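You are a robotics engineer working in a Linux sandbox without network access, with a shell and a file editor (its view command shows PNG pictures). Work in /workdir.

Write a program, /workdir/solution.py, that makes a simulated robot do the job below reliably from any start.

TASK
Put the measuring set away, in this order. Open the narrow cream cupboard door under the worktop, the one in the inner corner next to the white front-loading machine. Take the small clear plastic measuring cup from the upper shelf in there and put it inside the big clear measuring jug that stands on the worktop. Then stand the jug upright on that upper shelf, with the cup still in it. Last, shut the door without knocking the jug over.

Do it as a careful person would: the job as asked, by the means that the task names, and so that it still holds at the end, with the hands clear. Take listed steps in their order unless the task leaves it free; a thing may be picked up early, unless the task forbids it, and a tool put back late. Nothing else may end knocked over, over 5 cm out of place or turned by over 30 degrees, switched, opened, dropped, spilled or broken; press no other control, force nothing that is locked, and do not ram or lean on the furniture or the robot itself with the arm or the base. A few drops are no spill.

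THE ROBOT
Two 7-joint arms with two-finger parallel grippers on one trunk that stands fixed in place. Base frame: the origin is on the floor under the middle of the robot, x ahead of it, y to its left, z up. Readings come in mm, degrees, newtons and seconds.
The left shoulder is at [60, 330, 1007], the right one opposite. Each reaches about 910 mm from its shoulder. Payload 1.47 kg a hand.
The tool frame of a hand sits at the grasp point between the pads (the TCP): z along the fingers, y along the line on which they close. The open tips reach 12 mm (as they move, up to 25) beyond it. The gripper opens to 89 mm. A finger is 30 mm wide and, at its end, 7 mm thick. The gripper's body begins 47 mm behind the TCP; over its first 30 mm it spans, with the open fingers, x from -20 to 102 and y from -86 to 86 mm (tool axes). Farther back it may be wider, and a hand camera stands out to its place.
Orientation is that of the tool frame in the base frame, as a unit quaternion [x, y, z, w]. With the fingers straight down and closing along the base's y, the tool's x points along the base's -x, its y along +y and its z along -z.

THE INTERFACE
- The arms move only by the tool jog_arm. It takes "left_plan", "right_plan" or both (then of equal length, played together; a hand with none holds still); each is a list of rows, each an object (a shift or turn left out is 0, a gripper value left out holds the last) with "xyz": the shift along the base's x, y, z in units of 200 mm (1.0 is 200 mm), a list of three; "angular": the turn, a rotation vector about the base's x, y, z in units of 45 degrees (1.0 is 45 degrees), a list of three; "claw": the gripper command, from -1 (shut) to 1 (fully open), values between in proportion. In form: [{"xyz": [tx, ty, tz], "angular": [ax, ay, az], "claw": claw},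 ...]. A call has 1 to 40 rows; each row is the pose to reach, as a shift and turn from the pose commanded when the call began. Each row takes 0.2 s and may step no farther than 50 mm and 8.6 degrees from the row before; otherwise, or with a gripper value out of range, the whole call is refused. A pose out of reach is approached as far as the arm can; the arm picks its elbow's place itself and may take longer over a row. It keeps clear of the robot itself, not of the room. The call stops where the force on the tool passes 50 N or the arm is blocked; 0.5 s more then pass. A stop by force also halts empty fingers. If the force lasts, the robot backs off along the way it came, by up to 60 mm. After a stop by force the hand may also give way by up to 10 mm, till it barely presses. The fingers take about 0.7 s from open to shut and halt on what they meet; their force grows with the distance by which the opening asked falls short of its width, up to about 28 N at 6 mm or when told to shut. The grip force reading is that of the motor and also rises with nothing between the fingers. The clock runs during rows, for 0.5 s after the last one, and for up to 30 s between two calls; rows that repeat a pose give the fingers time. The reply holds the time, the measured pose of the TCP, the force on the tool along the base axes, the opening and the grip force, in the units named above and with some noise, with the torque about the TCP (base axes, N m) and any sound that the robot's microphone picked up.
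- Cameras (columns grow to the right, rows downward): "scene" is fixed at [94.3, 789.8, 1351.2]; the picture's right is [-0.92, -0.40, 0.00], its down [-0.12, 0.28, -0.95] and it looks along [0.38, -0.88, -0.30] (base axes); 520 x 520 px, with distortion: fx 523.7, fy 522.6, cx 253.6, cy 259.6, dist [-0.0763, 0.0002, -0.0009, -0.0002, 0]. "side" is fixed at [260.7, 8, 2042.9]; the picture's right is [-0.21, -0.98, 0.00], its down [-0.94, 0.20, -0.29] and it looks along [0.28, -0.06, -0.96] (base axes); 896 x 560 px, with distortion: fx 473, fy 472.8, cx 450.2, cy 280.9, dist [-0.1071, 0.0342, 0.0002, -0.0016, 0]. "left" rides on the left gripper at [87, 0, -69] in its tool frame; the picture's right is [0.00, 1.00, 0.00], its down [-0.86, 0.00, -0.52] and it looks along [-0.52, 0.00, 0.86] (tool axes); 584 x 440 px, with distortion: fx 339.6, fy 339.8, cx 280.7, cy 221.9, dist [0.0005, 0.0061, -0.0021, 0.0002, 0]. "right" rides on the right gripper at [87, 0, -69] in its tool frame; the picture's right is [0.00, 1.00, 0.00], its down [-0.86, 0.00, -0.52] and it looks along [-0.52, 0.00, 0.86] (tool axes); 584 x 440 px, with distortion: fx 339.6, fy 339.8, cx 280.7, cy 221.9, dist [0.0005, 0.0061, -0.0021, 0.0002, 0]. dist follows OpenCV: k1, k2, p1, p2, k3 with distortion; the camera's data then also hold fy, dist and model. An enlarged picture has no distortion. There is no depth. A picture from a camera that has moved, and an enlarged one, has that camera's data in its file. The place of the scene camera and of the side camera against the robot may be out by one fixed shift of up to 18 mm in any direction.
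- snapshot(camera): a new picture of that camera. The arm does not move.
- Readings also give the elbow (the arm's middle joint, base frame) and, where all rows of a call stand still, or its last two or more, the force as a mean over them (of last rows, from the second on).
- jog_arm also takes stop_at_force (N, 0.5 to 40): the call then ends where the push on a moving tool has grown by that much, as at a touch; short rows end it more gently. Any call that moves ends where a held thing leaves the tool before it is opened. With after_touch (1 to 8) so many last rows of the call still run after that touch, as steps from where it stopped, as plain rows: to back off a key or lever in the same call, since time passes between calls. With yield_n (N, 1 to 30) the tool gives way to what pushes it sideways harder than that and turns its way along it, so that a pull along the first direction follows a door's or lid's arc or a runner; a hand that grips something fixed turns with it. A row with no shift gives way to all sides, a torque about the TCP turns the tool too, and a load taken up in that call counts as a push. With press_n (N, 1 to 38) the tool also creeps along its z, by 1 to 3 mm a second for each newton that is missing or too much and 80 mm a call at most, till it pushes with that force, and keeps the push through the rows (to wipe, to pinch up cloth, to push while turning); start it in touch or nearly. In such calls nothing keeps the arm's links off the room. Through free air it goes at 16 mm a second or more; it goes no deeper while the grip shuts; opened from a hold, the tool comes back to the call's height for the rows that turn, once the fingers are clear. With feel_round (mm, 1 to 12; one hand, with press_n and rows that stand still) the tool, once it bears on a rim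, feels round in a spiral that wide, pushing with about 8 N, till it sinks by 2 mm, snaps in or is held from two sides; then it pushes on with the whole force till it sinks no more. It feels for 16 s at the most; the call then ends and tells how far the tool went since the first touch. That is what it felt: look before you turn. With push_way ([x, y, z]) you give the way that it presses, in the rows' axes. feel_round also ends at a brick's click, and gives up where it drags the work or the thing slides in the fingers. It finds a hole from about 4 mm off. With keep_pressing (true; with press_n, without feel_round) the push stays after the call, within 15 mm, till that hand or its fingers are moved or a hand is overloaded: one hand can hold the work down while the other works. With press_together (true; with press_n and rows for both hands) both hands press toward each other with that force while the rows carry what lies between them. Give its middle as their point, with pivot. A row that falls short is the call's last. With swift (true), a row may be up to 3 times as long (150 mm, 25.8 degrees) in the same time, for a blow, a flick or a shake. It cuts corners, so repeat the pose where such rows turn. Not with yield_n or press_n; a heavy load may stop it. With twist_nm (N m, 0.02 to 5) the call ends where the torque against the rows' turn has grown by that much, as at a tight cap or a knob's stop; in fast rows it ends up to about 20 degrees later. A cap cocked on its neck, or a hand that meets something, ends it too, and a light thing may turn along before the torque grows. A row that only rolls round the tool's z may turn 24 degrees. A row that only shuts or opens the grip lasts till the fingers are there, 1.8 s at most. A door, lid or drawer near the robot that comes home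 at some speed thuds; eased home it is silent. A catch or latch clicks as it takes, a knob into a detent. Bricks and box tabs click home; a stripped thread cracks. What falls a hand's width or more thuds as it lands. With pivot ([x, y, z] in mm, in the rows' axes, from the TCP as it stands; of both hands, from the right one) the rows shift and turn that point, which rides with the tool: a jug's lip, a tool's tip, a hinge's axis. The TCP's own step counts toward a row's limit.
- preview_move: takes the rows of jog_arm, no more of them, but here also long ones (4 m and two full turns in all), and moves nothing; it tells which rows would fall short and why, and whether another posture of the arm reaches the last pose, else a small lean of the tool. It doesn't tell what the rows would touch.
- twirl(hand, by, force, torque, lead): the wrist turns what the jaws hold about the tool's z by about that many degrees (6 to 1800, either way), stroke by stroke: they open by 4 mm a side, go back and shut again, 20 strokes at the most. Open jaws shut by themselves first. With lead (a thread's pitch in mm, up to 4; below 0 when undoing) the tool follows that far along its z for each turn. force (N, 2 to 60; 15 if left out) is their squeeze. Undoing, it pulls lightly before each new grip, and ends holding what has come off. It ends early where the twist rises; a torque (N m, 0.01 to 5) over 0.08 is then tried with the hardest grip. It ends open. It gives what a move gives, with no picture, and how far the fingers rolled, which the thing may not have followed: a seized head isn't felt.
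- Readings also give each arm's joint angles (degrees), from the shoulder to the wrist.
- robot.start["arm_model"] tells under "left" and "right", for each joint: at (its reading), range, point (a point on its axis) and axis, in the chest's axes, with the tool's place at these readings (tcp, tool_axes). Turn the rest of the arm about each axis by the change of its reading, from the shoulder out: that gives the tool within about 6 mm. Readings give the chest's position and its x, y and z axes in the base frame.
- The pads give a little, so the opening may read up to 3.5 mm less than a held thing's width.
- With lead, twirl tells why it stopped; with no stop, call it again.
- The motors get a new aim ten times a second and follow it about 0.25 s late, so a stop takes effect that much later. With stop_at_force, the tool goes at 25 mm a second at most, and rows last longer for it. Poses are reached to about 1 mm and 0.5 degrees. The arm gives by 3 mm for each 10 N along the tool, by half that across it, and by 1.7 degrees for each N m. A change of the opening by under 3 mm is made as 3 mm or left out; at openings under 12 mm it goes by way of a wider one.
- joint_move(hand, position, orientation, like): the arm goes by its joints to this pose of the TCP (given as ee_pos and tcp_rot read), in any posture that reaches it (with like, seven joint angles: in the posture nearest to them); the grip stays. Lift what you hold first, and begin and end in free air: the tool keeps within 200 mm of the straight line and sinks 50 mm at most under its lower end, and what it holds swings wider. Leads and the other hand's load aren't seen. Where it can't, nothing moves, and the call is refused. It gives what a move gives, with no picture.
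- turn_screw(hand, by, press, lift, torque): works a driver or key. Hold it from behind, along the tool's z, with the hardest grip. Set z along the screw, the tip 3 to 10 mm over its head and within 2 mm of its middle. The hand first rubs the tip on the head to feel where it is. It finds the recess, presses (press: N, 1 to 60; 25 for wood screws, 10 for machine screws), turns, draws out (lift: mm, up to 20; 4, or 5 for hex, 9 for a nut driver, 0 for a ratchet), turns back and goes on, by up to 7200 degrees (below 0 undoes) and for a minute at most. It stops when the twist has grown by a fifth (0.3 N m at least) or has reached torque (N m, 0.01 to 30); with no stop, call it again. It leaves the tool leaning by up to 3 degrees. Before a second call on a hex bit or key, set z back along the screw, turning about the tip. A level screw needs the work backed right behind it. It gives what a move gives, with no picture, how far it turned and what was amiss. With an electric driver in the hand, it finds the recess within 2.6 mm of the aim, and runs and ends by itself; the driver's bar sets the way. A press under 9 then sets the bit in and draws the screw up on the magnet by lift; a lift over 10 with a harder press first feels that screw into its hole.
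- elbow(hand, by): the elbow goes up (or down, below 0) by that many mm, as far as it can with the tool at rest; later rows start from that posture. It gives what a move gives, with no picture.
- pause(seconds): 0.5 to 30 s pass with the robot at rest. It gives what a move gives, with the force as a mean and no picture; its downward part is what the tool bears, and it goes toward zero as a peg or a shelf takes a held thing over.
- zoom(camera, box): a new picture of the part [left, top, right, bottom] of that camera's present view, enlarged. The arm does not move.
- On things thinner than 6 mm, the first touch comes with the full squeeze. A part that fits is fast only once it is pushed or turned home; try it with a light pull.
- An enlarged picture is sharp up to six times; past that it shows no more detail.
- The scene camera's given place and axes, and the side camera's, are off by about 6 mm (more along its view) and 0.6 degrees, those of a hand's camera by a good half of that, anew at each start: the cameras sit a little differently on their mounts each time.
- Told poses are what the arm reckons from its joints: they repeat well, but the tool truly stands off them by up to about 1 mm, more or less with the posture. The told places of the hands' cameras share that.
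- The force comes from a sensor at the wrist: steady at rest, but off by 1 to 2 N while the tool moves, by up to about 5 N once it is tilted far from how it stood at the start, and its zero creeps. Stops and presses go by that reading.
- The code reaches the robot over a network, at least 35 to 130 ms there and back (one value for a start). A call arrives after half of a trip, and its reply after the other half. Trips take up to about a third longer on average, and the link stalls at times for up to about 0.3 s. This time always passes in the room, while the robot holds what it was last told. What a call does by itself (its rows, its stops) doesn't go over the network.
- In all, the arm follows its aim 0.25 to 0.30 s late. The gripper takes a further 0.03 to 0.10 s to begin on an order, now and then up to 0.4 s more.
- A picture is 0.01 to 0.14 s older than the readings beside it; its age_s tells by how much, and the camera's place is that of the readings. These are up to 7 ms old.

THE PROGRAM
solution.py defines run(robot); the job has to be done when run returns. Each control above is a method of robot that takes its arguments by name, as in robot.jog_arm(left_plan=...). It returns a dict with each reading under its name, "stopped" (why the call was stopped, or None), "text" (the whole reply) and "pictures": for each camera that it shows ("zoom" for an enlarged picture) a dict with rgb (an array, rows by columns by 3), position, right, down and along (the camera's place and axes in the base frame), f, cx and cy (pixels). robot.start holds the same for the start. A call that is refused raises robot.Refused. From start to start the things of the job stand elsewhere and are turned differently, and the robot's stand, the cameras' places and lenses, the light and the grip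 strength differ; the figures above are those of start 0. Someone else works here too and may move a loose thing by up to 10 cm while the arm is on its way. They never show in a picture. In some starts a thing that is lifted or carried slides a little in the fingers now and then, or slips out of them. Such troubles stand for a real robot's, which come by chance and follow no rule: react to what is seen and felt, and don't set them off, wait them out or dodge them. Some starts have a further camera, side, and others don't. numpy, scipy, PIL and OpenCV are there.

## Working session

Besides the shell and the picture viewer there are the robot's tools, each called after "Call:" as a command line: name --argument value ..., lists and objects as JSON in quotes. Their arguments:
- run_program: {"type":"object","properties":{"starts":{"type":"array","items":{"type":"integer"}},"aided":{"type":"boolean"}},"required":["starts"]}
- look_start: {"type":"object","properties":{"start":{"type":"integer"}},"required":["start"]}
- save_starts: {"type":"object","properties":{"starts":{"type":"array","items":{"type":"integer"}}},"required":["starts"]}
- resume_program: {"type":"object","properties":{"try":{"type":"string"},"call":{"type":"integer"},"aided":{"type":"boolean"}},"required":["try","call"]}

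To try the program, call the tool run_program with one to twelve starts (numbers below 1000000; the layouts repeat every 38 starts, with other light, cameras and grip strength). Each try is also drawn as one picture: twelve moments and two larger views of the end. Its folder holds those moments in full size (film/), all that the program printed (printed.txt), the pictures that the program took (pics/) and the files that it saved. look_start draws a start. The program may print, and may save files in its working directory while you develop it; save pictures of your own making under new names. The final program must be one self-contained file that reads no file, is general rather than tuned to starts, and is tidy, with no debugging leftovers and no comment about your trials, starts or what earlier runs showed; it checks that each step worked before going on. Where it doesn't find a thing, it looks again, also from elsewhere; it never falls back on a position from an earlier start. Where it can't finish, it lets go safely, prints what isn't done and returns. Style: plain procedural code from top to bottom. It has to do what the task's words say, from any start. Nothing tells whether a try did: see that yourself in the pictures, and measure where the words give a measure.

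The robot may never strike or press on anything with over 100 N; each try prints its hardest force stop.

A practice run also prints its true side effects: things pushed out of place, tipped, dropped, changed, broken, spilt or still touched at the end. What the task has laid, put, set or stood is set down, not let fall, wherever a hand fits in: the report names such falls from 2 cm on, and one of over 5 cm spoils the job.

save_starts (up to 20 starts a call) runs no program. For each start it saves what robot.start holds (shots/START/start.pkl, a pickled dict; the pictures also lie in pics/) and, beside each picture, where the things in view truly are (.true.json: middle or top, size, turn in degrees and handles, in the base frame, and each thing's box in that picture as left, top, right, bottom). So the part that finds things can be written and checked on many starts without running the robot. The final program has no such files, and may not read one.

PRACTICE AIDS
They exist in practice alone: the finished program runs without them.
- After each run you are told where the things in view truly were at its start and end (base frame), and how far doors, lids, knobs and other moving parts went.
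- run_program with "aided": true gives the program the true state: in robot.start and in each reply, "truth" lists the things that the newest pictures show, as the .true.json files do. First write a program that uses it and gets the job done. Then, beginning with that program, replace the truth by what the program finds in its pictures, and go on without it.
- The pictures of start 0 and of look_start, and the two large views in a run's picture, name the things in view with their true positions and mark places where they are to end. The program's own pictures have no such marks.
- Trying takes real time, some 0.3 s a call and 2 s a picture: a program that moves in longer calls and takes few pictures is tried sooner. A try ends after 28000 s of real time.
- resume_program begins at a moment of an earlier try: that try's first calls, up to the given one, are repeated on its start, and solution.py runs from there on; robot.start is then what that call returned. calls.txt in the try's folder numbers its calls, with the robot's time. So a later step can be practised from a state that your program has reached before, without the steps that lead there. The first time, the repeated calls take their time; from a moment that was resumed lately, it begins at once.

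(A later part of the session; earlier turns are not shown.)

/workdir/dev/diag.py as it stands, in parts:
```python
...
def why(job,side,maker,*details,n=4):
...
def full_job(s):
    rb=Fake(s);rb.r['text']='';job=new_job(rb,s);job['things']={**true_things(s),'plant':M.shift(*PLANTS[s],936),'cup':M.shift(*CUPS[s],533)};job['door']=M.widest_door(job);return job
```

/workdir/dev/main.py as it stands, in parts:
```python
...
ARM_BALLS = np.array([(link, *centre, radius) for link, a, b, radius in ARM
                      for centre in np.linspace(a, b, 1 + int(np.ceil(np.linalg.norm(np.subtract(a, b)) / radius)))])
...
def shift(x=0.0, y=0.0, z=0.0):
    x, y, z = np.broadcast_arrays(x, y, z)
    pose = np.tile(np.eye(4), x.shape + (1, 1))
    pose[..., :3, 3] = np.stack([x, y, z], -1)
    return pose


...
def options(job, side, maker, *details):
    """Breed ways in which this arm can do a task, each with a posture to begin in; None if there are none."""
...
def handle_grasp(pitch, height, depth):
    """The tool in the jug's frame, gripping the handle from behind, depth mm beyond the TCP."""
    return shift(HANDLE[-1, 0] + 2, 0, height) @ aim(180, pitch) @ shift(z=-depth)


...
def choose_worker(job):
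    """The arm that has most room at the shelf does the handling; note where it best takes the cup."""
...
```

Call:
run_program --starts '[138,139,140,141,142,143,144,145,146,147,148,149]'

```text
start 138: the program ran to its end; ended at 410 s after 177 calls; force stops 0; side effects: none; picture: runs/045_start138/film.png
truly, at the start (base frame, mm): corner cupboard door middle [675.0, -120.0, 530.0], turned to 0.0 degrees (shut 0.0, open 72.0); measuring jug middle [715.0, -209.0, 1008.0], turned -89.0 degrees
truly, at the end (base frame, mm): corner cupboard door middle [675.0, -120.0, 530.0], turned to -0.0 degrees (shut 0.0, open 72.0); egg water measure middle [803.0, -257.0, 575.0], turned 142.0 degrees; measuring jug middle [784.0, -259.0, 605.0], turned 131.0 degrees; top corner cupboard shelf top [893.0, -337.0, 533.0], turned -135.0 degrees
truly, parts that move: corner cupboard door turns from 0 (shut) to 72 (open) degrees: 0 at the start, 0 to 69.5 on the way, -0 at the end; tumble dryer start button slides from 0 (shut) to 2 (open) mm: -0 at the start, -0 to -0 on the way, -0 at the end; tumble dryer power button slides from 0 (shut) to 2 (open) mm: -0 at the start, -0 to -0 on the way, -0 at the end; tumble dryer programme dial turns from 0 (shut) to 300 (open) degrees: -0 at the start, -0 to -0 on the way, -0 at the end; tumble dryer door turns from 0 (shut) to 100 (open) degrees: 0 at the start, 0 to 0 on the way, 0 at the end; dishwasher door turns from 0 (shut) to 88 (open) degrees: -0 at the start, -0 to -0 on the way, -0 at the end

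start 139: the program ran to its end; ended at 474 s after 205 calls; force stops 0; side effects: none; picture: runs/045_start139/film.png
truly, at the start (base frame, mm): corner cupboard door middle [604.0, -190.0, 530.0], turned to 0.0 degrees (shut 0.0, open 72.0); measuring jug middle [823.0, -220.0, 1008.0], turned 7.0 degrees
truly, at the end (base frame, mm): corner cupboard door middle [604.0, -190.0, 530.0], turned to -0.0 degrees (shut 0.0, open 72.0); egg water measure middle [730.0, -316.0, 575.0], turned -23.0 degrees; measuring jug middle [717.0, -308.0, 605.0], turned 155.0 degrees; top corner cupboard shelf top [823.0, -408.0, 533.0], turned -135.0 degrees
truly, parts that move: corner cupboard door turns from 0 (shut) to 72 (open) degrees: 0 at the start, 0 to 69.7 on the way, -0 at the end; tumble dryer start button slides from 0 (shut) to 2 (open) mm: -0 at the start, -0 to -0 on the way, -0 at the end; tumble dryer power button slides from 0 (shut) to 2 (open) mm: -0 at the start, -0 to -0 on the way, -0 at the end; tumble dryer programme dial turns from 0 (shut) to 300 (open) degrees: -0 at the start, -0 to -0 on the way, -0 at the end; tumble dryer door turns from 0 (shut) to 100 (open) degrees: 0 at the start, 0 to 0 on the way, 0 at the end; dishwasher door turns from 0 (shut) to 88 (open) degrees: -0 at the start, -0 to -0 on the way, -0 at the end

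start 140: the program ran to its end; ended at 468 s after 203 calls; force stops 0; side effects: none; picture: runs/045_start140/film.png
truly, at the start (base frame, mm): corner cupboard door middle [512.0, 343.0, 530.0], turned to 0.0 degrees (shut 0.0, open 72.0); measuring jug middle [670.0, 536.0, 1008.0], turned 170.0 degrees
truly, at the end (base frame, mm): corner cupboard door middle [512.0, 343.0, 530.0], turned to -0.0 degrees (shut 0.0, open 72.0); egg water measure middle [706.0, 407.0, 575.0], turned -20.0 degrees; measuring jug middle [689.0, 399.0, 605.0], turned -148.0 degrees; top corner cupboard shelf top [821.0, 343.0, 533.0], turned -90.0 degrees
truly, parts that move: corner cupboard door turns from 0 (shut) to 72 (open) degrees: 0 at the start, 0 to 60.3 on the way, -0 at the end; tumble dryer power button slides from 0 (shut) to 2 (open) mm: -0 at the start, -0 to -0 on the way, -0 at the end; tumble dryer start button slides from 0 (shut) to 2 (open) mm: -0 at the start, -0 to -0 on the way, -0 at the end; tumble dryer programme dial turns from 0 (shut) to 300 (open) degrees: -0 at the start, -0 to -0 on the way, -0 at the end; dishwasher door turns from 0 (shut) to 88 (open) degrees: -0 at the start, -0 to -0 on the way, -0 at the end; tumble dryer door turns from 0 (shut) to 100 (open) degrees: 0 at the start, 0 to 0 on the way, 0 at the end; kettle switch turns from 0 (shut) to 14 (open) degrees: 0 at the start, 0 to 0 on the way, 0 at the end

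start 141: the program ran to its end; ended at 584 s after 246 calls; force stops 0; side effects: none; picture: runs/045_start141/film.png
truly, at the start (base frame, mm): corner cupboard door middle [604.0, -120.0, 530.0], turned to 0.0 degrees (shut 0.0, open 72.0); measuring jug middle [802.0, -134.0, 1008.0], turned 5.0 degrees
truly, at the end (base frame, mm): corner cupboard door middle [604.0, -120.0, 530.0], turned to -0.0 degrees (shut 0.0, open 72.0); egg water measure middle [732.0, -235.0, 575.0], turned -40.0 degrees; measuring jug middle [720.0, -226.0, 605.0], turned 133.0 degrees; top corner cupboard shelf top [823.0, -338.0, 533.0], turned -135.0 degrees
truly, parts that move: corner cupboard door turns from 0 (shut) to 72 (open) degrees: 0 at the start, 0 to 70.1 on the way, -0 at the end; tumble dryer start button slides from 0 (shut) to 2 (open) mm: -0 at the start, -0 to -0 on the way, -0 at the end; tumble dryer power button slides from 0 (shut) to 2 (open) mm: -0 at the start, -0 to -0 on the way, -0 at the end; tumble dryer programme dial turns from 0 (shut) to 300 (open) degrees: -0 at the start, -0 to -0 on the way, -0 at the end; tumble dryer door turns from 0 (shut) to 100 (open) degrees: 0 at the start, 0 to 0 on the way, 0 at the end; dishwasher door turns from 0 (shut) to 88 (open) degrees: -0 at the start, -0 to -0 on the way, -0 at the end

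start 142: the program ran to its end; ended at 559 s after 224 calls; force stops 0; side effects: none; picture: runs/045_start142/film.png
truly, at the start (base frame, mm): corner cupboard door middle [675.0, -49.0, 530.0], turned to 0.0 degrees (shut 0.0, open 72.0); measuring jug middle [734.0, -178.0, 1008.0], turned 89.0 degrees
truly, at the end (base frame, mm): corner cupboard door middle [675.0, -49.0, 530.0], turned to -0.0 degrees (shut 0.0, open 72.0); egg water measure middle [804.0, -193.0, 575.0], turned -161.0 degrees; measuring jug middle [789.0, -182.0, 605.0], turned 142.0 degrees; top corner cupboard shelf top [893.0, -267.0, 533.0], turned -135.0 degrees
truly, parts that move: corner cupboard door turns from 0 (shut) to 72 (open) degrees: 0 at the start, 0 to 69.7 on the way, -0 at the end; tumble dryer power button slides from 0 (shut) to 2 (open) mm: -0 at the start, -0 to -0 on the way, -0 at the end; tumble dryer start button slides from 0 (shut) to 2 (open) mm: -0 at the start, -0 to -0 on the way, -0 at the end; tumble dryer programme dial turns from 0 (shut) to 300 (open) degrees: -0 at the start, -0 to -0 on the way, -0 at the end; dishwasher door turns from 0 (shut) to 88 (open) degrees: -0 at the start, -0 to -0 on the way, -0 at the end; tumble dryer door turns from 0 (shut) to 100 (open) degrees: 0 at the start, 0 to 0 on the way, 0 at the end

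start 143: the program ran to its end; ended at 374 s after 150 calls; force stops 0; side effects: none; picture: runs/045_start143/film.png
truly, at the start (base frame, mm): corner cupboard door middle [640.0, -84.0, 530.0], turned to 0.0 degrees (shut 0.0, open 72.0); measuring jug middle [653.0, -185.0, 1008.0], turned -62.0 degrees
truly, at the end (base frame, mm): corner cupboard door middle [640.0, -84.0, 530.0], turned to -0.0 degrees (shut 0.0, open 72.0); egg water measure middle [762.0, -201.0, 575.0], turned -140.0 degrees; measuring jug middle [747.0, -192.0, 605.0], turned 147.0 degrees; top corner cupboard shelf top [858.0, -302.0, 533.0], turned -135.0 degrees
truly, parts that move: corner cupboard door turns from 0 (shut) to 72 (open) degrees: 0 at the start, 0 to 69.8 on the way, -0 at the end; tumble dryer start button slides from 0 (shut) to 2 (open) mm: -0 at the start, -0 to -0 on the way, -0 at the end; tumble dryer power button slides from 0 (shut) to 2 (open) mm: -0 at the start, -0 to -0 on the way, -0 at the end; tumble dryer programme dial turns from 0 (shut) to 300 (open) degrees: -0 at the start, -0 to -0 on the way, -0 at the end; washing machine start button slides from 0 (shut) to 2 (open) mm: -0 at the start, -0 to -0 on the way, -0 at the end; tumble dryer door turns from 0 (shut) to 100 (open) degrees: 0 at the start, 0 to 0 on the way, 0 at the end; dishwasher door turns from 0 (shut) to 88 (open) degrees: -0 at the start, -0 to -0 on the way, -0 at the end

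start 144: the program ran to its end; ended at 384 s after 159 calls; force stops 0; side effects: none; picture: runs/045_start144/film.png
truly, at the start (base frame, mm): corner cupboard door middle [675.0, -120.0, 530.0], turned to 0.0 degrees (shut 0.0, open 72.0); measuring jug middle [861.0, -412.0, 1008.0], turned -26.0 degrees
truly, at the end (base frame, mm): corner cupboard door middle [675.0, -120.0, 530.0], turned to -0.0 degrees (shut 0.0, open 72.0); egg water measure middle [810.0, -244.0, 575.0], turned -18.0 degrees; measuring jug middle [794.0, -239.0, 605.0], turned 135.0 degrees; top corner cupboard shelf top [893.0, -337.0, 533.0], turned -135.0 degrees
truly, parts that move: corner cupboard door turns from 0 (shut) to 72 (open) degrees: 0 at the start, 0 to 69.5 on the way, -0 at the end; tumble dryer start button slides from 0 (shut) to 2 (open) mm: -0 at the start, -0 to -0 on the way, -0 at the end; tumble dryer power button slides from 0 (shut) to 2 (open) mm: -0 at the start, -0 to -0 on the way, -0 at the end; tumble dryer programme dial turns from 0 (shut) to 300 (open) degrees: -0 at the start, -0 to -0 on the way, -0 at the end; tumble dryer door turns from 0 (shut) to 100 (open) degrees: 0 at the start, 0 to 0 on the way, 0 at the end; dishwasher door turns from 0 (shut) to 88 (open) degrees: -0 at the start, -0 to -0 on the way, -0 at the end

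start 145: the program ran to its end; ended at 543 s after 216 calls; force stops 0; side effects: none; picture: runs/045_start145/film.png
truly, at the start (base frame, mm): corner cupboard door middle [675.0, -120.0, 530.0], turned to 0.0 degrees (shut 0.0, open 72.0); measuring jug middle [708.0, -277.0, 1008.0], turned -52.0 degrees
truly, at the end (base frame, mm): corner cupboard door middle [675.0, -120.0, 530.0], turned to -0.0 degrees (shut 0.0, open 72.0); egg water measure middle [817.0, -229.0, 575.0], turned -50.0 degrees; measuring jug middle [795.0, -248.0, 605.0], turned 145.0 degrees; top corner cupboard shelf top [893.0, -337.0, 533.0], turned -135.0 degrees
truly, parts that move: corner cupboard door turns from 0 (shut) to 72 (open) degrees: 0 at the start, 0 to 70.2 on the way, -0 at the end; tumble dryer start button slides from 0 (shut) to 2 (open) mm: -0 at the start, -0 to -0 on the way, -0 at the end; tumble dryer power button slides from 0 (shut) to 2 (open) mm: -0 at the start, -0 to -0 on the way, -0 at the end; tumble dryer programme dial turns from 0 (shut) to 300 (open) degrees: -0 at the start, -0 to -0 on the way, -0 at the end; tumble dryer door turns from 0 (shut) to 100 (open) degrees: 0 at the start, 0 to 0 on the way, 0 at the end; dishwasher door turns from 0 (shut) to 88 (open) degrees: -0 at the start, -0 to -0 on the way, -0 at the end

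start 146: the program ran to its end; ended at 903 s after 359 calls; force stops 0; side effects: none; picture: runs/045_start146/film.png
truly, at the start (base frame, mm): corner cupboard door middle [604.0, -120.0, 530.0], turned to 0.0 degrees (shut 0.0, open 72.0); measuring jug middle [624.0, -352.0, 1008.0], turned 96.0 degrees
truly, at the end (base frame, mm): corner cupboard door middle [604.0, -120.0, 530.0], turned to -0.0 degrees (shut 0.0, open 72.0); egg water measure middle [761.0, -294.0, 575.0], turned -50.0 degrees; measuring jug middle [740.0, -270.0, 605.0], turned 139.0 degrees; top corner cupboard shelf top [823.0, -337.0, 533.0], turned -135.0 degrees
truly, parts that move: corner cupboard door turns from 0 (shut) to 72 (open) degrees: 0 at the start, 0 to 69.7 on the way, -0 at the end; tumble dryer start button slides from 0 (shut) to 2 (open) mm: -0 at the start, -0 to -0 on the way, -0 at the end; tumble dryer power button slides from 0 (shut) to 2 (open) mm: -0 at the start, -0 to -0 on the way, -0 at the end; tumble dryer programme dial turns from 0 (shut) to 300 (open) degrees: -0 at the start, -0 to -0 on the way, -0 at the end; dishwasher door turns from 0 (shut) to 88 (open) degrees: -0 at the start, -0 to -0 on the way, -0 at the end; tumble dryer door turns from 0 (shut) to 100 (open) degrees: 0 at the start, 0 to 0 on the way, 0 at the end

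start 147: the program ran to its end; ended at 368 s after 154 calls; force stops 0; side effects: none; picture: runs/045_start147/film.png
truly, at the start (base frame, mm): corner cupboard door middle [675.0, -49.0, 530.0], turned to 0.0 degrees (shut 0.0, open 72.0); measuring jug middle [760.0, -251.0, 1008.0], turned 21.0 degrees
truly, at the end (base frame, mm): corner cupboard door middle [675.0, -49.0, 530.0], turned to -0.0 degrees (shut 0.0, open 72.0); egg water measure middle [813.0, -167.0, 575.0], turned 113.0 degrees; measuring jug middle [799.0, -163.0, 605.0], turned 155.0 degrees; top corner cupboard shelf top [893.0, -267.0, 533.0], turned -135.0 degrees
truly, parts that move: corner cupboard door turns from 0 (shut) to 72 (open) degrees: 0 at the start, 0 to 69.4 on the way, -0 at the end; tumble dryer power button slides from 0 (shut) to 2 (open) mm: -0 at the start, -0 to -0 on the way, -0 at the end; tumble dryer start button slides from 0 (shut) to 2 (open) mm: -0 at the start, -0 to -0 on the way, -0 at the end; tumble dryer programme dial turns from 0 (shut) to 300 (open) degrees: -0 at the start, -0 to -0 on the way, -0 at the end; tumble dryer door turns from 0 (shut) to 100 (open) degrees: 0 at the start, 0 to 0 on the way, 0 at the end

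start 148: the program ran to its end; ended at 389 s after 173 calls; force stops 0; side effects: none; picture: runs/045_start148/film.png
truly, at the start (base frame, mm): corner cupboard door middle [604.0, -190.0, 530.0], turned to 0.0 degrees (shut 0.0, open 72.0); measuring jug middle [722.0, -229.0, 1008.0], turned 14.0 degrees
truly, at the end (base frame, mm): corner cupboard door middle [604.0, -190.0, 530.0], turned to -0.0 degrees (shut 0.0, open 72.0); egg water measure middle [754.0, -376.0, 575.0], turned -81.0 degrees; measuring jug middle [740.0, -366.0, 605.0], turned 149.0 degrees; top corner cupboard shelf top [823.0, -408.0, 533.0], turned -135.0 degrees
truly, parts that move: corner cupboard door turns from 0 (shut) to 72 (open) degrees: 0 at the start, 0 to 70.6 on the way, -0 at the end; tumble dryer start button slides from 0 (shut) to 2 (open) mm: -0 at the start, -0 to -0 on the way, -0 at the end; tumble dryer power button slides from 0 (shut) to 2 (open) mm: -0 at the start, -0 to -0 on the way, -0 at the end; tumble dryer programme dial turns from 0 (shut) to 300 (open) degrees: -0 at the start, -0 to -0 on the way, -0 at the end; tumble dryer door turns from 0 (shut) to 100 (open) degrees: 0 at the start, 0 to 0 on the way, 0 at the end; dishwasher door turns from 0 (shut) to 88 (open) degrees: -0 at the start, -0 to -0 on the way, -0 at the end

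start 149: the program ran to its end; ended at 571 s after 244 calls; force stops 0; side effects: none; picture: runs/045_start149/film.png
truly, at the start (base frame, mm): corner cupboard door middle [604.0, -190.0, 530.0], turned to 0.0 degrees (shut 0.0, open 72.0); measuring jug middle [781.0, -214.0, 1008.0], turned 87.0 degrees
truly, at the end (base frame, mm): corner cupboard door middle [604.0, -190.0, 530.0], turned to -0.0 degrees (shut 0.0, open 72.0); egg water measure middle [727.0, -313.0, 575.0], turned 123.0 degrees; measuring jug middle [716.0, -299.0, 605.0], turned 133.0 degrees; top corner cupboard shelf top [823.0, -408.0, 533.0], turned -135.0 degrees
truly, parts that move: corner cupboard door turns from 0 (shut) to 72 (open) degrees: 0 at the start, 0 to 69.4 on the way, -0 at the end; tumble dryer programme dial turns from 0 (shut) to 300 (open) degrees: -0 at the start, -0 to -0 on the way, -0 at the end; tumble dryer power button slides from 0 (shut) to 2 (open) mm: -0 at the start, -0 to -0 on the way, -0 at the end; tumble dryer start button slides from 0 (shut) to 2 (open) mm: -0 at the start, -0 to -0 on the way, -0 at the end; tumble dryer door turns from 0 (shut) to 100 (open) degrees: 0 at the start, 0 to 0 on the way, 0 at the end; dishwasher door turns from 0 (shut) to 88 (open) degrees: -0 at the start, -0 to -0 on the way, -0 at the end
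```

```bash
cd /workdir; md5sum solution.py dev/main.py runs/045_start149/solution.py; wc -c runs/045_*/printed.txt; ls runs/045_start146/film; cat dev/fs.py
```

```text
46e568ed7577d357deb5f344f0640a38  solution.py
46e568ed7577d357deb5f344f0640a38  dev/main.py
46e568ed7577d357deb5f344f0640a38  runs/045_start149/solution.py
0 runs/045_start138/printed.txt
0 runs/045_start139/printed.txt
0 runs/045_start140/printed.txt
0 runs/045_start141/printed.txt
0 runs/045_start142/printed.txt
0 runs/045_start143/printed.txt
0 runs/045_start144/printed.txt
0 runs/045_start145/printed.txt
0 runs/045_start146/printed.txt
0 runs/045_start147/printed.txt
0 runs/045_start148/printed.txt
0 runs/045_start149/printed.txt
0 total
00_0s.png
01_37s.png
02_68s.png
03_102s.png
04_156s.png
05_217s.png
06_292s.png
07_374s.png
08_470s.png
09_587s.png
10_730s.png
11_903s.png
"""fs.py RUN n n n: tile the overlays"""
import sys,cv2,show
ims=[cv2.imread(f'/workdir/runs/{sys.argv[1]}/f{int(n):03d}.jpg') for n in sys.argv[2:]]
show.tile(ims,3 if len(ims)>4 else 2,'/workdir/dev/m1.png',.9)
```

View /workdir/runs/045_start146/film.png

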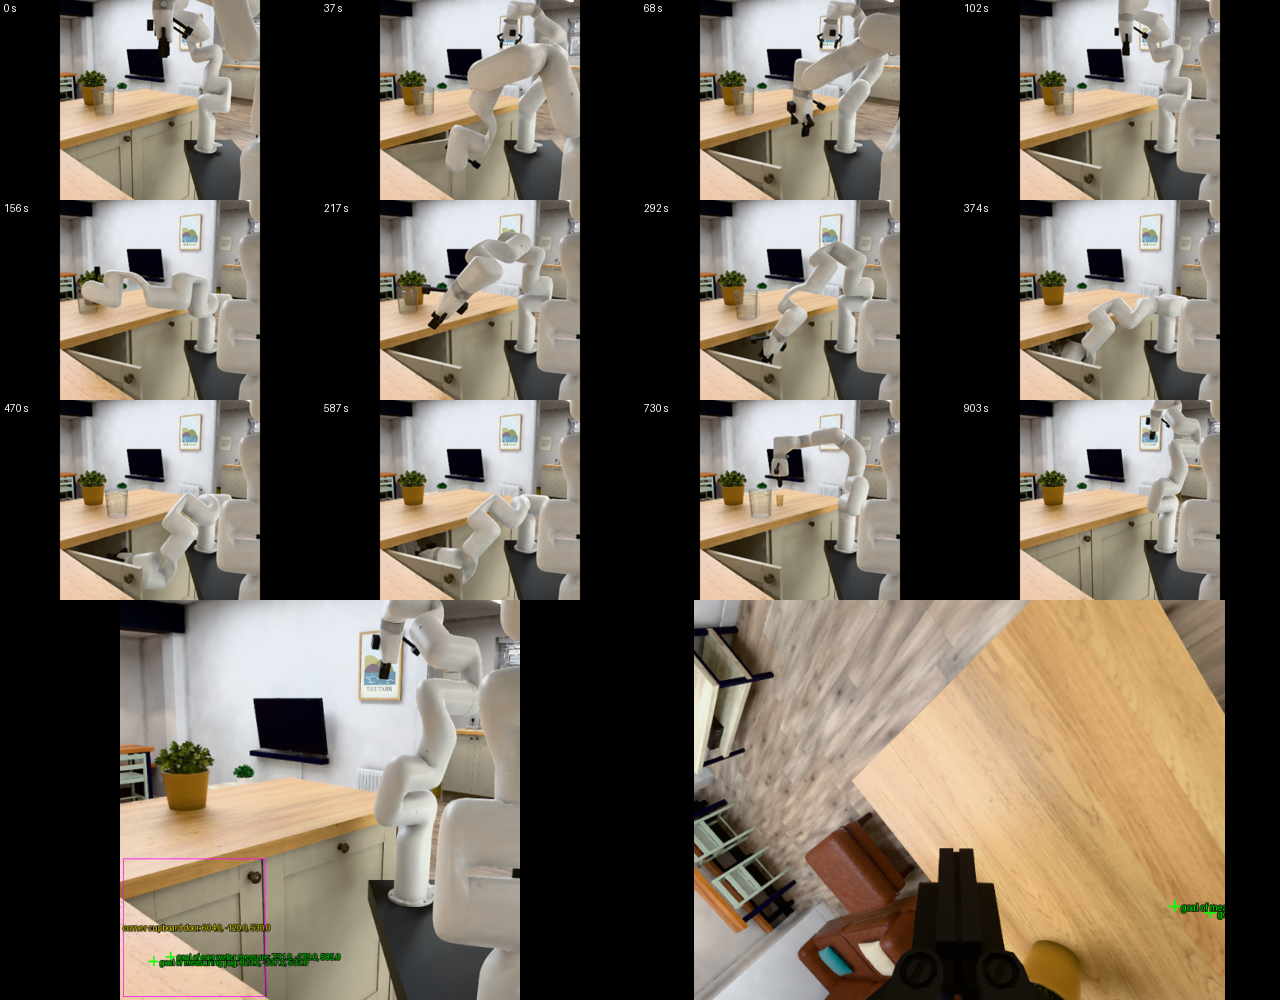

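```bash
cd /workdir/dev; python3 - <<'EOF'
import glob,cv2,numpy as np
ims=[]
for s in range(138,150):
    f=sorted(glob.glob(f'/workdir/runs/045_start{s}/pics/*.png'))[-1]
    im=cv2.resize(cv2.imread(f),(408,308),interpolation=cv2.INTER_AREA);cv2.putText(im,f'{s} {f.split("/")[-1][:-4]}',(5,20),0,.6,(0,255,255),2);ims.append(im)
cv2.imwrite('m2.png',np.vstack([np.hstack(ims[i:i+4]) for i in range(0,12,4)]))
EOF
ls ../runs/045_start146/pics/*.png | xargs -n1 basename | sed 's/.png//' | tr '\n' ' '; echo; sed -n 140,300p ../runs/045_start146/calls.txt | awk '{printf "%s:%d:%s ",$1,$2,substr($4,1,1)}'
```

```text
000_left 000_right 000_scene 000_side 005_left 006_left 007_zoom 011_left 035_left 036_zoom 049_right 050_zoom 062_right 067_right 068_right 069_zoom 080_right 081_zoom 092_right 097_right 102_right 112_right 113_zoom 140_right 145_right 147_right 149_right 153_right 156_right 158_right 161_right 166_right 168_right 170_right 175_right 178_right 181_right 184_right 186_right 188_right 191_right 196_right 201_right 202_zoom 205_right 206_zoom 215_right 219_right 221_right 224_right 227_right 231_right 235_right 237_right 239_right 242_right 245_right 247_right 249_right 251_right 258_right 261_right 264_right 266_right 270_right 272_right 275_right 277_right 284_right 288_right 289_zoom 296_right 297_zoom 317_right 318_zoom 329_right 330_zoom 335_right 338_right 343_right 344_zoom 352_right 356_right 358_right 360_right 362_right 364_right 368_right 371_right 373_right 376_right 379_right 382_right 388_right 389_zoom 
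140:392:j 141:392:s 142:393:j 143:398:j 144:403:j 145:403:s 146:405:e 147:407:j 148:407:s 149:410:e 150:413:j 151:413:s 152:421:j 153:421:s 154:424:j 155:424:s 156:425:j 157:425:s 158:426:j 159:432:j 160:432:s 161:434:j 162:439:j 163:440:j 164:441:j 165:441:s 166:445:j 167:447:j 168:450:j 169:450:s 170:451:z 171:455:j 172:456:e 173:456:s 174:457:z 175:470:j 176:472:j 177:474:j 178:475:e 179:478:j 180:479:e 181:480:j 182:480:s 183:481:j 184:486:j 185:488:j 186:488:s 187:491:j 188:491:s 189:499:j 190:499:s 191:501:e 192:505:j 193:505:s 194:507:e 195:508:e 196:511:j 197:511:s 198:520:j 199:527:j 200:527:s 201:529:j 202:529:s 203:530:j 204:530:s 205:532:j 206:537:j 207:537:s 208:540:e 209:542:j 210:542:s 211:546:j 212:546:s 213:549:j 214:549:s 215:553:j 216:553:s 217:555:e 218:569:j 219:575:j 220:586:j 221:586:s 222:589:j 223:595:j 224:595:s 225:597:e 226:599:j 227:599:s 228:603:j 229:603:s 230:606:e 231:607:e 232:608:j 233:609:s 234:614:j 235:614:s 236:621:j 237:621:s 238:625:j 239:625:s 240:627:e 241:628:e 242:629:j 243:633:j 244:634:j 245:636:j 246:636:s 247:640:j 248:641:j 249:645:j 250:645:s 251:646:z 252:654:j 253:655:j 254:659:j 255:660:e 256:662:j 257:662:s 258:663:z 259:664:j 260:669:j 261:671:j 262:673:j 263:676:j 264:680:j 265:681:e 266:684:j 267:685:e 268:688:j 269:691:j 270:695:j 271:698:j 272:699:e 273:700:j 274:704:j 275:705:j 276:707:j 277:707:s 278:708:z 279:711:j 280:714:j 281:717:j 282:718:e 283:719:e 284:722:j 285:723:e 286:729:j 287:730:j 288:730:s 289:731:z 290:732:j 291:736:j 292:737:j 293:739:j 294:739:s 295:745:j 296:747:j 297:747:s 298:751:j 299:757:j 300:758:j 
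```

View /workdir/dev/m2.png

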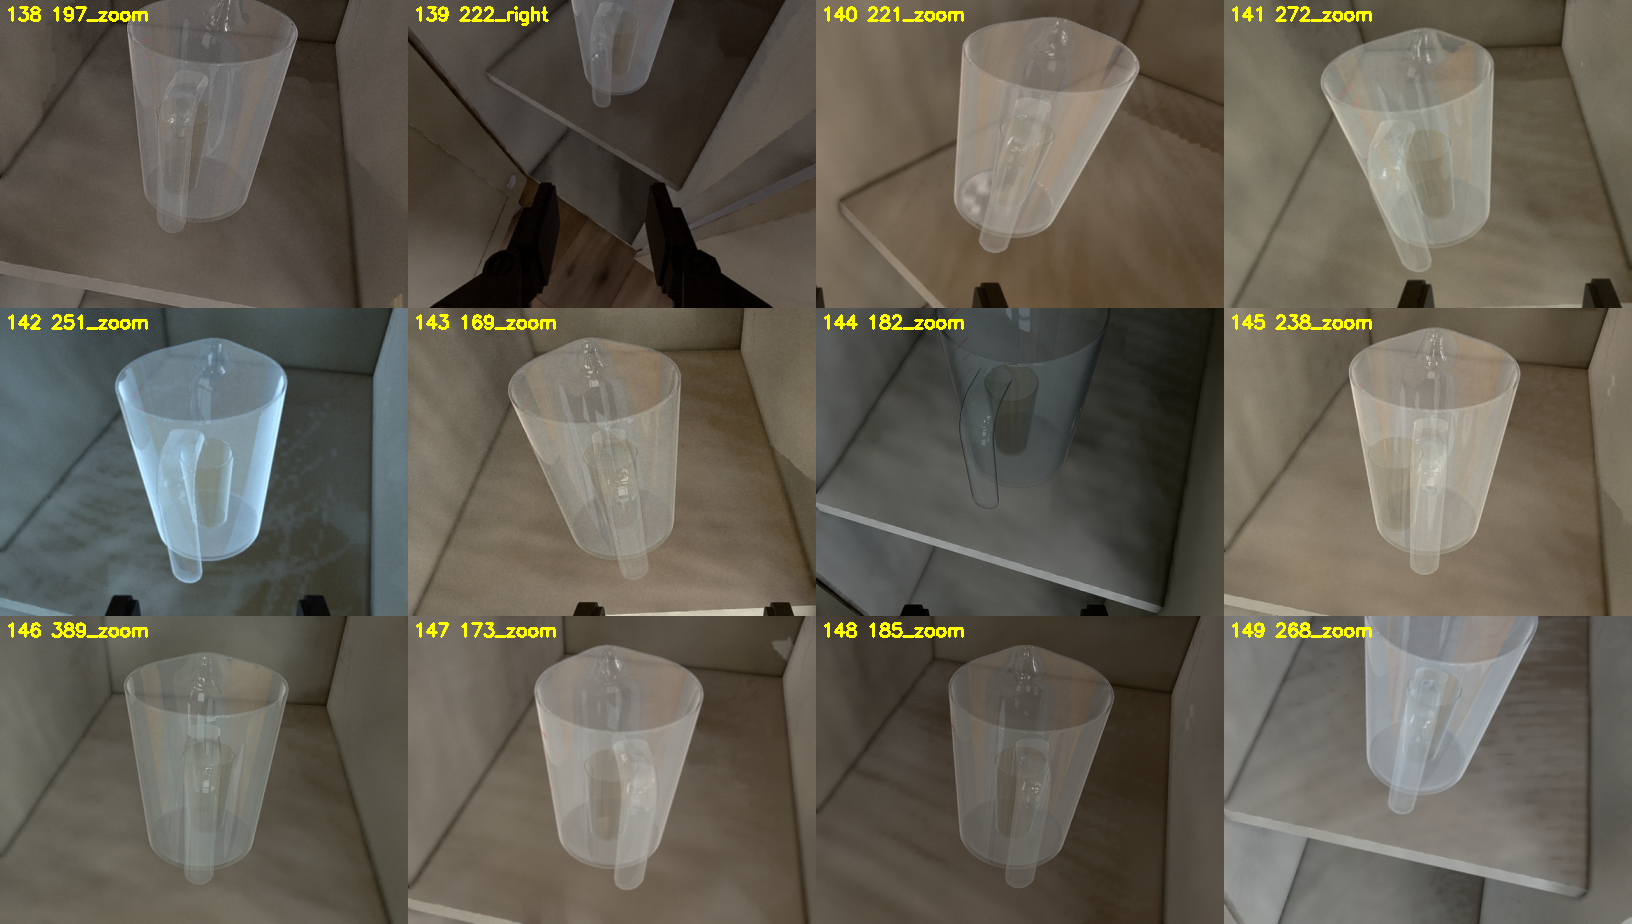

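```bash
cd /workdir/dev; cat > t37.py <<'EOF'
import os;os.environ['OMP_NUM_THREADS']='1'
from diag import *
import sys
np.set_printoptions(precision=0,suppress=True,linewidth=200)
for s in map(int,sys.argv[1:]):
    job=full_job(s);job['random']=np.random.default_rng(s);job['sure']={};M.choose_worker(job);h=job['worker']
    print('layout',s,h,'shoulders',[job['arms'][k]['points'][0] for k in M.SIDES],'cup',job['things']['cup'][:3,3],'door',job['door'],'dist',np.linalg.norm(job['arms'][h]['points'][0]-job['things']['cup'][:3,3]-[0,0,50]))
    for hold in [(-15,44,16),(-30,44,16),(-30,36,19),(-45,36,19)]:
        g=M.handle_grasp(*hold);print(hold,end=' ');why(job,h,M.cover_task,g,0,n=1)
    print('left',end=' ');why(job,'left',M.cover_task,M.handle_grasp(-15,44,16),0,n=1)
EOF
(timeout 560 python3 t37.py 9 > o1.txt 2>&1 &  timeout 560 python3 t37.py 19 2 > o2.txt 2>&1; wait); cat o1.txt o2.txt; python3 -c "
import main as M;print(M.ARM_BALLS.round().astype(int).tolist(),len(M.ARM_BALLS))"
```

```text
layout 9 right shoulders [array([-696., -450., 1007.]), array([-229., -916., 1007.])] cup [ 349. -306.  533.] door 70.0 dist 941.5859143375563
(-15, 44, 16) right -21 room=-21@10 trunk=62@19 other=279@17 self1=350@19 self2=122@0 limit=2@19 ease=-18@20 ball 29 p [209.0, -295.0, 642.0] z [0.98, 0.06, -0.19] [-163, -101, -156, 32, -123, 72, -52]
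(-30, 44, 16) right -44 room=-44@10 trunk=176@8 other=248@20 self1=346@0 self2=144@0 limit=-1@7 ease=-5@10 ball 19 p [210.0, -287.0, 647.0] z [0.9, -0.01, -0.44] [-162, -97, -163, 30, -96, 63, -62]
(-30, 36, 19) right -19 room=-19@9 trunk=85@17 other=130@20 self1=322@20 self2=178@10 limit=16@10 ease=5@10 ball 28 p [196.0, -285.0, 654.0] z [0.9, -0.02, -0.43] [-137, -107, 108, 38, 9, 46, -81]
(-45, 36, 19) right -42 room=-42@8 trunk=136@20 other=145@20 self1=338@20 self2=178@10 limit=56@10 ease=2@10 ball 26 p [206.0, -282.0, 668.0] z [0.72, -0.04, -0.69] [-146, -93, 135, 36, -1, 46, -92]
left left -121 room=-504@6 trunk=16@6 other=162@20 self1=252@20 self2=160@7 limit=-173@20 ease=-340@8 ball 47 p [202.0, -294.0, 641.0] z [0.98, 0.05, -0.18] [52, 117, 43, 5, 57, 25, 64]
layout 19 right shoulders [array([-746., -350., 1007.]), array([-279., -816., 1007.])] cup [ 388. -310.  533.] door 70.0 dist 938.8020797466814
(-15, 44, 16) right -1 room=-1@10 trunk=147@20 other=130@0 self1=337@2 self2=158@20 limit=40@8 ease=4@10 ball 30 p [252.0, -271.0, 655.0] z [0.95, -0.15, -0.26] [26, 99, -37, 35, -51, 53, -56]
(-30, 44, 16) right -7 room=-7@10 trunk=95@0 other=118@0 self1=338@3 self2=174@20 limit=19@8 ease=13@10 ball 26 p [251.0, -269.0, 643.0] z [0.89, -0.14, -0.42] [35, 107, -69, 41, 5, 41, -79]
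(-30, 36, 19) right -1 room=-1@10 trunk=55@0 other=116@0 self1=324@1 self2=168@20 limit=24@8 ease=14@10 ball 26 p [247.0, -267.0, 653.0] z [0.89, -0.16, -0.42] [35, 105, -67, 42, 2, 42, -78]
(-45, 36, 19) right -27 room=-27@10 trunk=72@4 other=126@0 self1=332@3 self2=167@0 limit=-1@5 ease=11@10 ball 26 p [250.0, -265.0, 657.0] z [0.75, -0.15, -0.64] [33, 109, -88, 39, 51, 49, -105]
left left -222 room=-1140@10 trunk=-85@10 other=168@20 self1=142@11 self2=142@13 limit=-378@15 ease=-1165@10 ball 47 p [242.0, -296.0, 646.0] z [0.97, 0.07, -0.21] [-96, -171, 112, 97, -228, 48, 164]
layout 2 right shoulders [array([-896., -350., 1007.]), array([-429., -817., 1007.])] cup [ 296. -218.  533.] door 70.0 dist 1031.6000036171913
(-15, 44, 16) right 21 room=21@7 trunk=138@19 other=280@20 self1=342@4 self2=170@0 limit=22@8 ease=21@10 ball 37 p [146.0, -254.0, 645.0] z [0.95, 0.23, -0.2] [27, 105, -64, 41, -56, 22, -38]
(-30, 44, 16) right 14 room=14@10 trunk=149@20 other=234@20 self1=336@20 self2=176@0 limit=33@7 ease=14@10 ball 28 p [141.0, -244.0, 643.0] z [0.89, 0.15, -0.42] [23, 101, -54, 39, -33, 20, -69]
(-30, 36, 19) right 21 room=21@10 trunk=148@20 other=217@20 self1=322@20 self2=180@0 limit=52@8 ease=21@10 ball 29 p [137.0, -243.0, 652.0] z [0.89, 0.14, -0.42] [23, 97, -47, 42, -44, 21, -64]
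(-45, 36, 19) right 3 room=3@7 trunk=78@0 other=162@0 self1=300@0 self2=179@7 limit=15@20 ease=25@7 ball 37 p [145.0, -262.0, 657.0] z [0.74, 0.21, -0.64] [32, 107, -72, 50, 70, 17, -154]
left left -287 room=-533@6 trunk=-58@14 other=208@4 self1=286@0 self2=145@0 limit=-771@20 ease=-702@9 ball 50 p [143.0, -257.0, 639.0] z [0.95, 0.24, -0.17] [-133, -97, 51, 1, -26, 43, -318]
[[0, 0, 0, -110, 48], [0, 0, 0, -73, 48], [0, 0, 0, -37, 48], [0, 0, 0, 0, 48], [0, 0, 50, 0, 50], [1, 0, 75, 0, 50], [1, 0, 75, 50, 50], [1, 0, 75, 100, 50], [1, 0, 38, 145, 48], [1, 0, 0, 125, 47], [1, 0, 0, 162, 47], [1, 0, 0, 200, 47], [2, 25, 10, 245, 47], [2, 38, 15, 269, 47], [2, 52, 20, 293, 47], [2, 52, -25, 293, 47], [3, 52, -65, 293, 45], [3, 35, -62, 320, 45], [3, 17, -58, 348, 45], [3, 0, -55, 375, 45], [3, -10, -25, 415, 43], [3, -25, 0, 405, 42], [3, -25, 0, 437, 42], [3, -25, 0, 468, 42], [3, -25, 0, 500, 42], [4, -25, -28, 535, 36], [4, -25, -43, 566, 36], [4, -25, -58, 597, 36], [5, -25, -45, 635, 41], [5, -25, -10, 635, 41], [5, -25, 25, 635, 41], [5, -62, 10, 655, 42], [5, -101, 0, 625, 41], [5, -101, 0, 657, 41], [5, -101, 0, 688, 41], [5, -101, 0, 720, 41]] 36
```

```bash
cd /workdir/dev; cp main.py /tmp/main_045.py; cat > t38.py <<'EOF'
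import os;os.environ['OMP_NUM_THREADS']='1'
from diag import *
import sys
np.set_printoptions(precision=0,suppress=True,linewidth=200)
s=9
job=full_job(s);job['random']=np.random.default_rng(s);job['sure']={};M.choose_worker(job);h=job['worker'];print(job['handy spot'][:3,3])
for hold in [(-15,44,16),(-22,38,18),(-28,36,19)]:
    job['stock']={}
    for x in (300,312,324,336,349):
        job['things']['cup']=M.shift(x,-306,533);g=M.handle_grasp(*hold)
        for k in range(3): M.options(job,h,M.cover_task,g,25)
        print(hold,x,end=' ');why(job,h,M.cover_task,g,0,n=1);sys.stdout.flush()
EOF
nohup python3 t38.py > o3.txt 2>&1 &
md5sum ../solution.py
```

```text
46e568ed7577d357deb5f344f0640a38  ../solution.py
```

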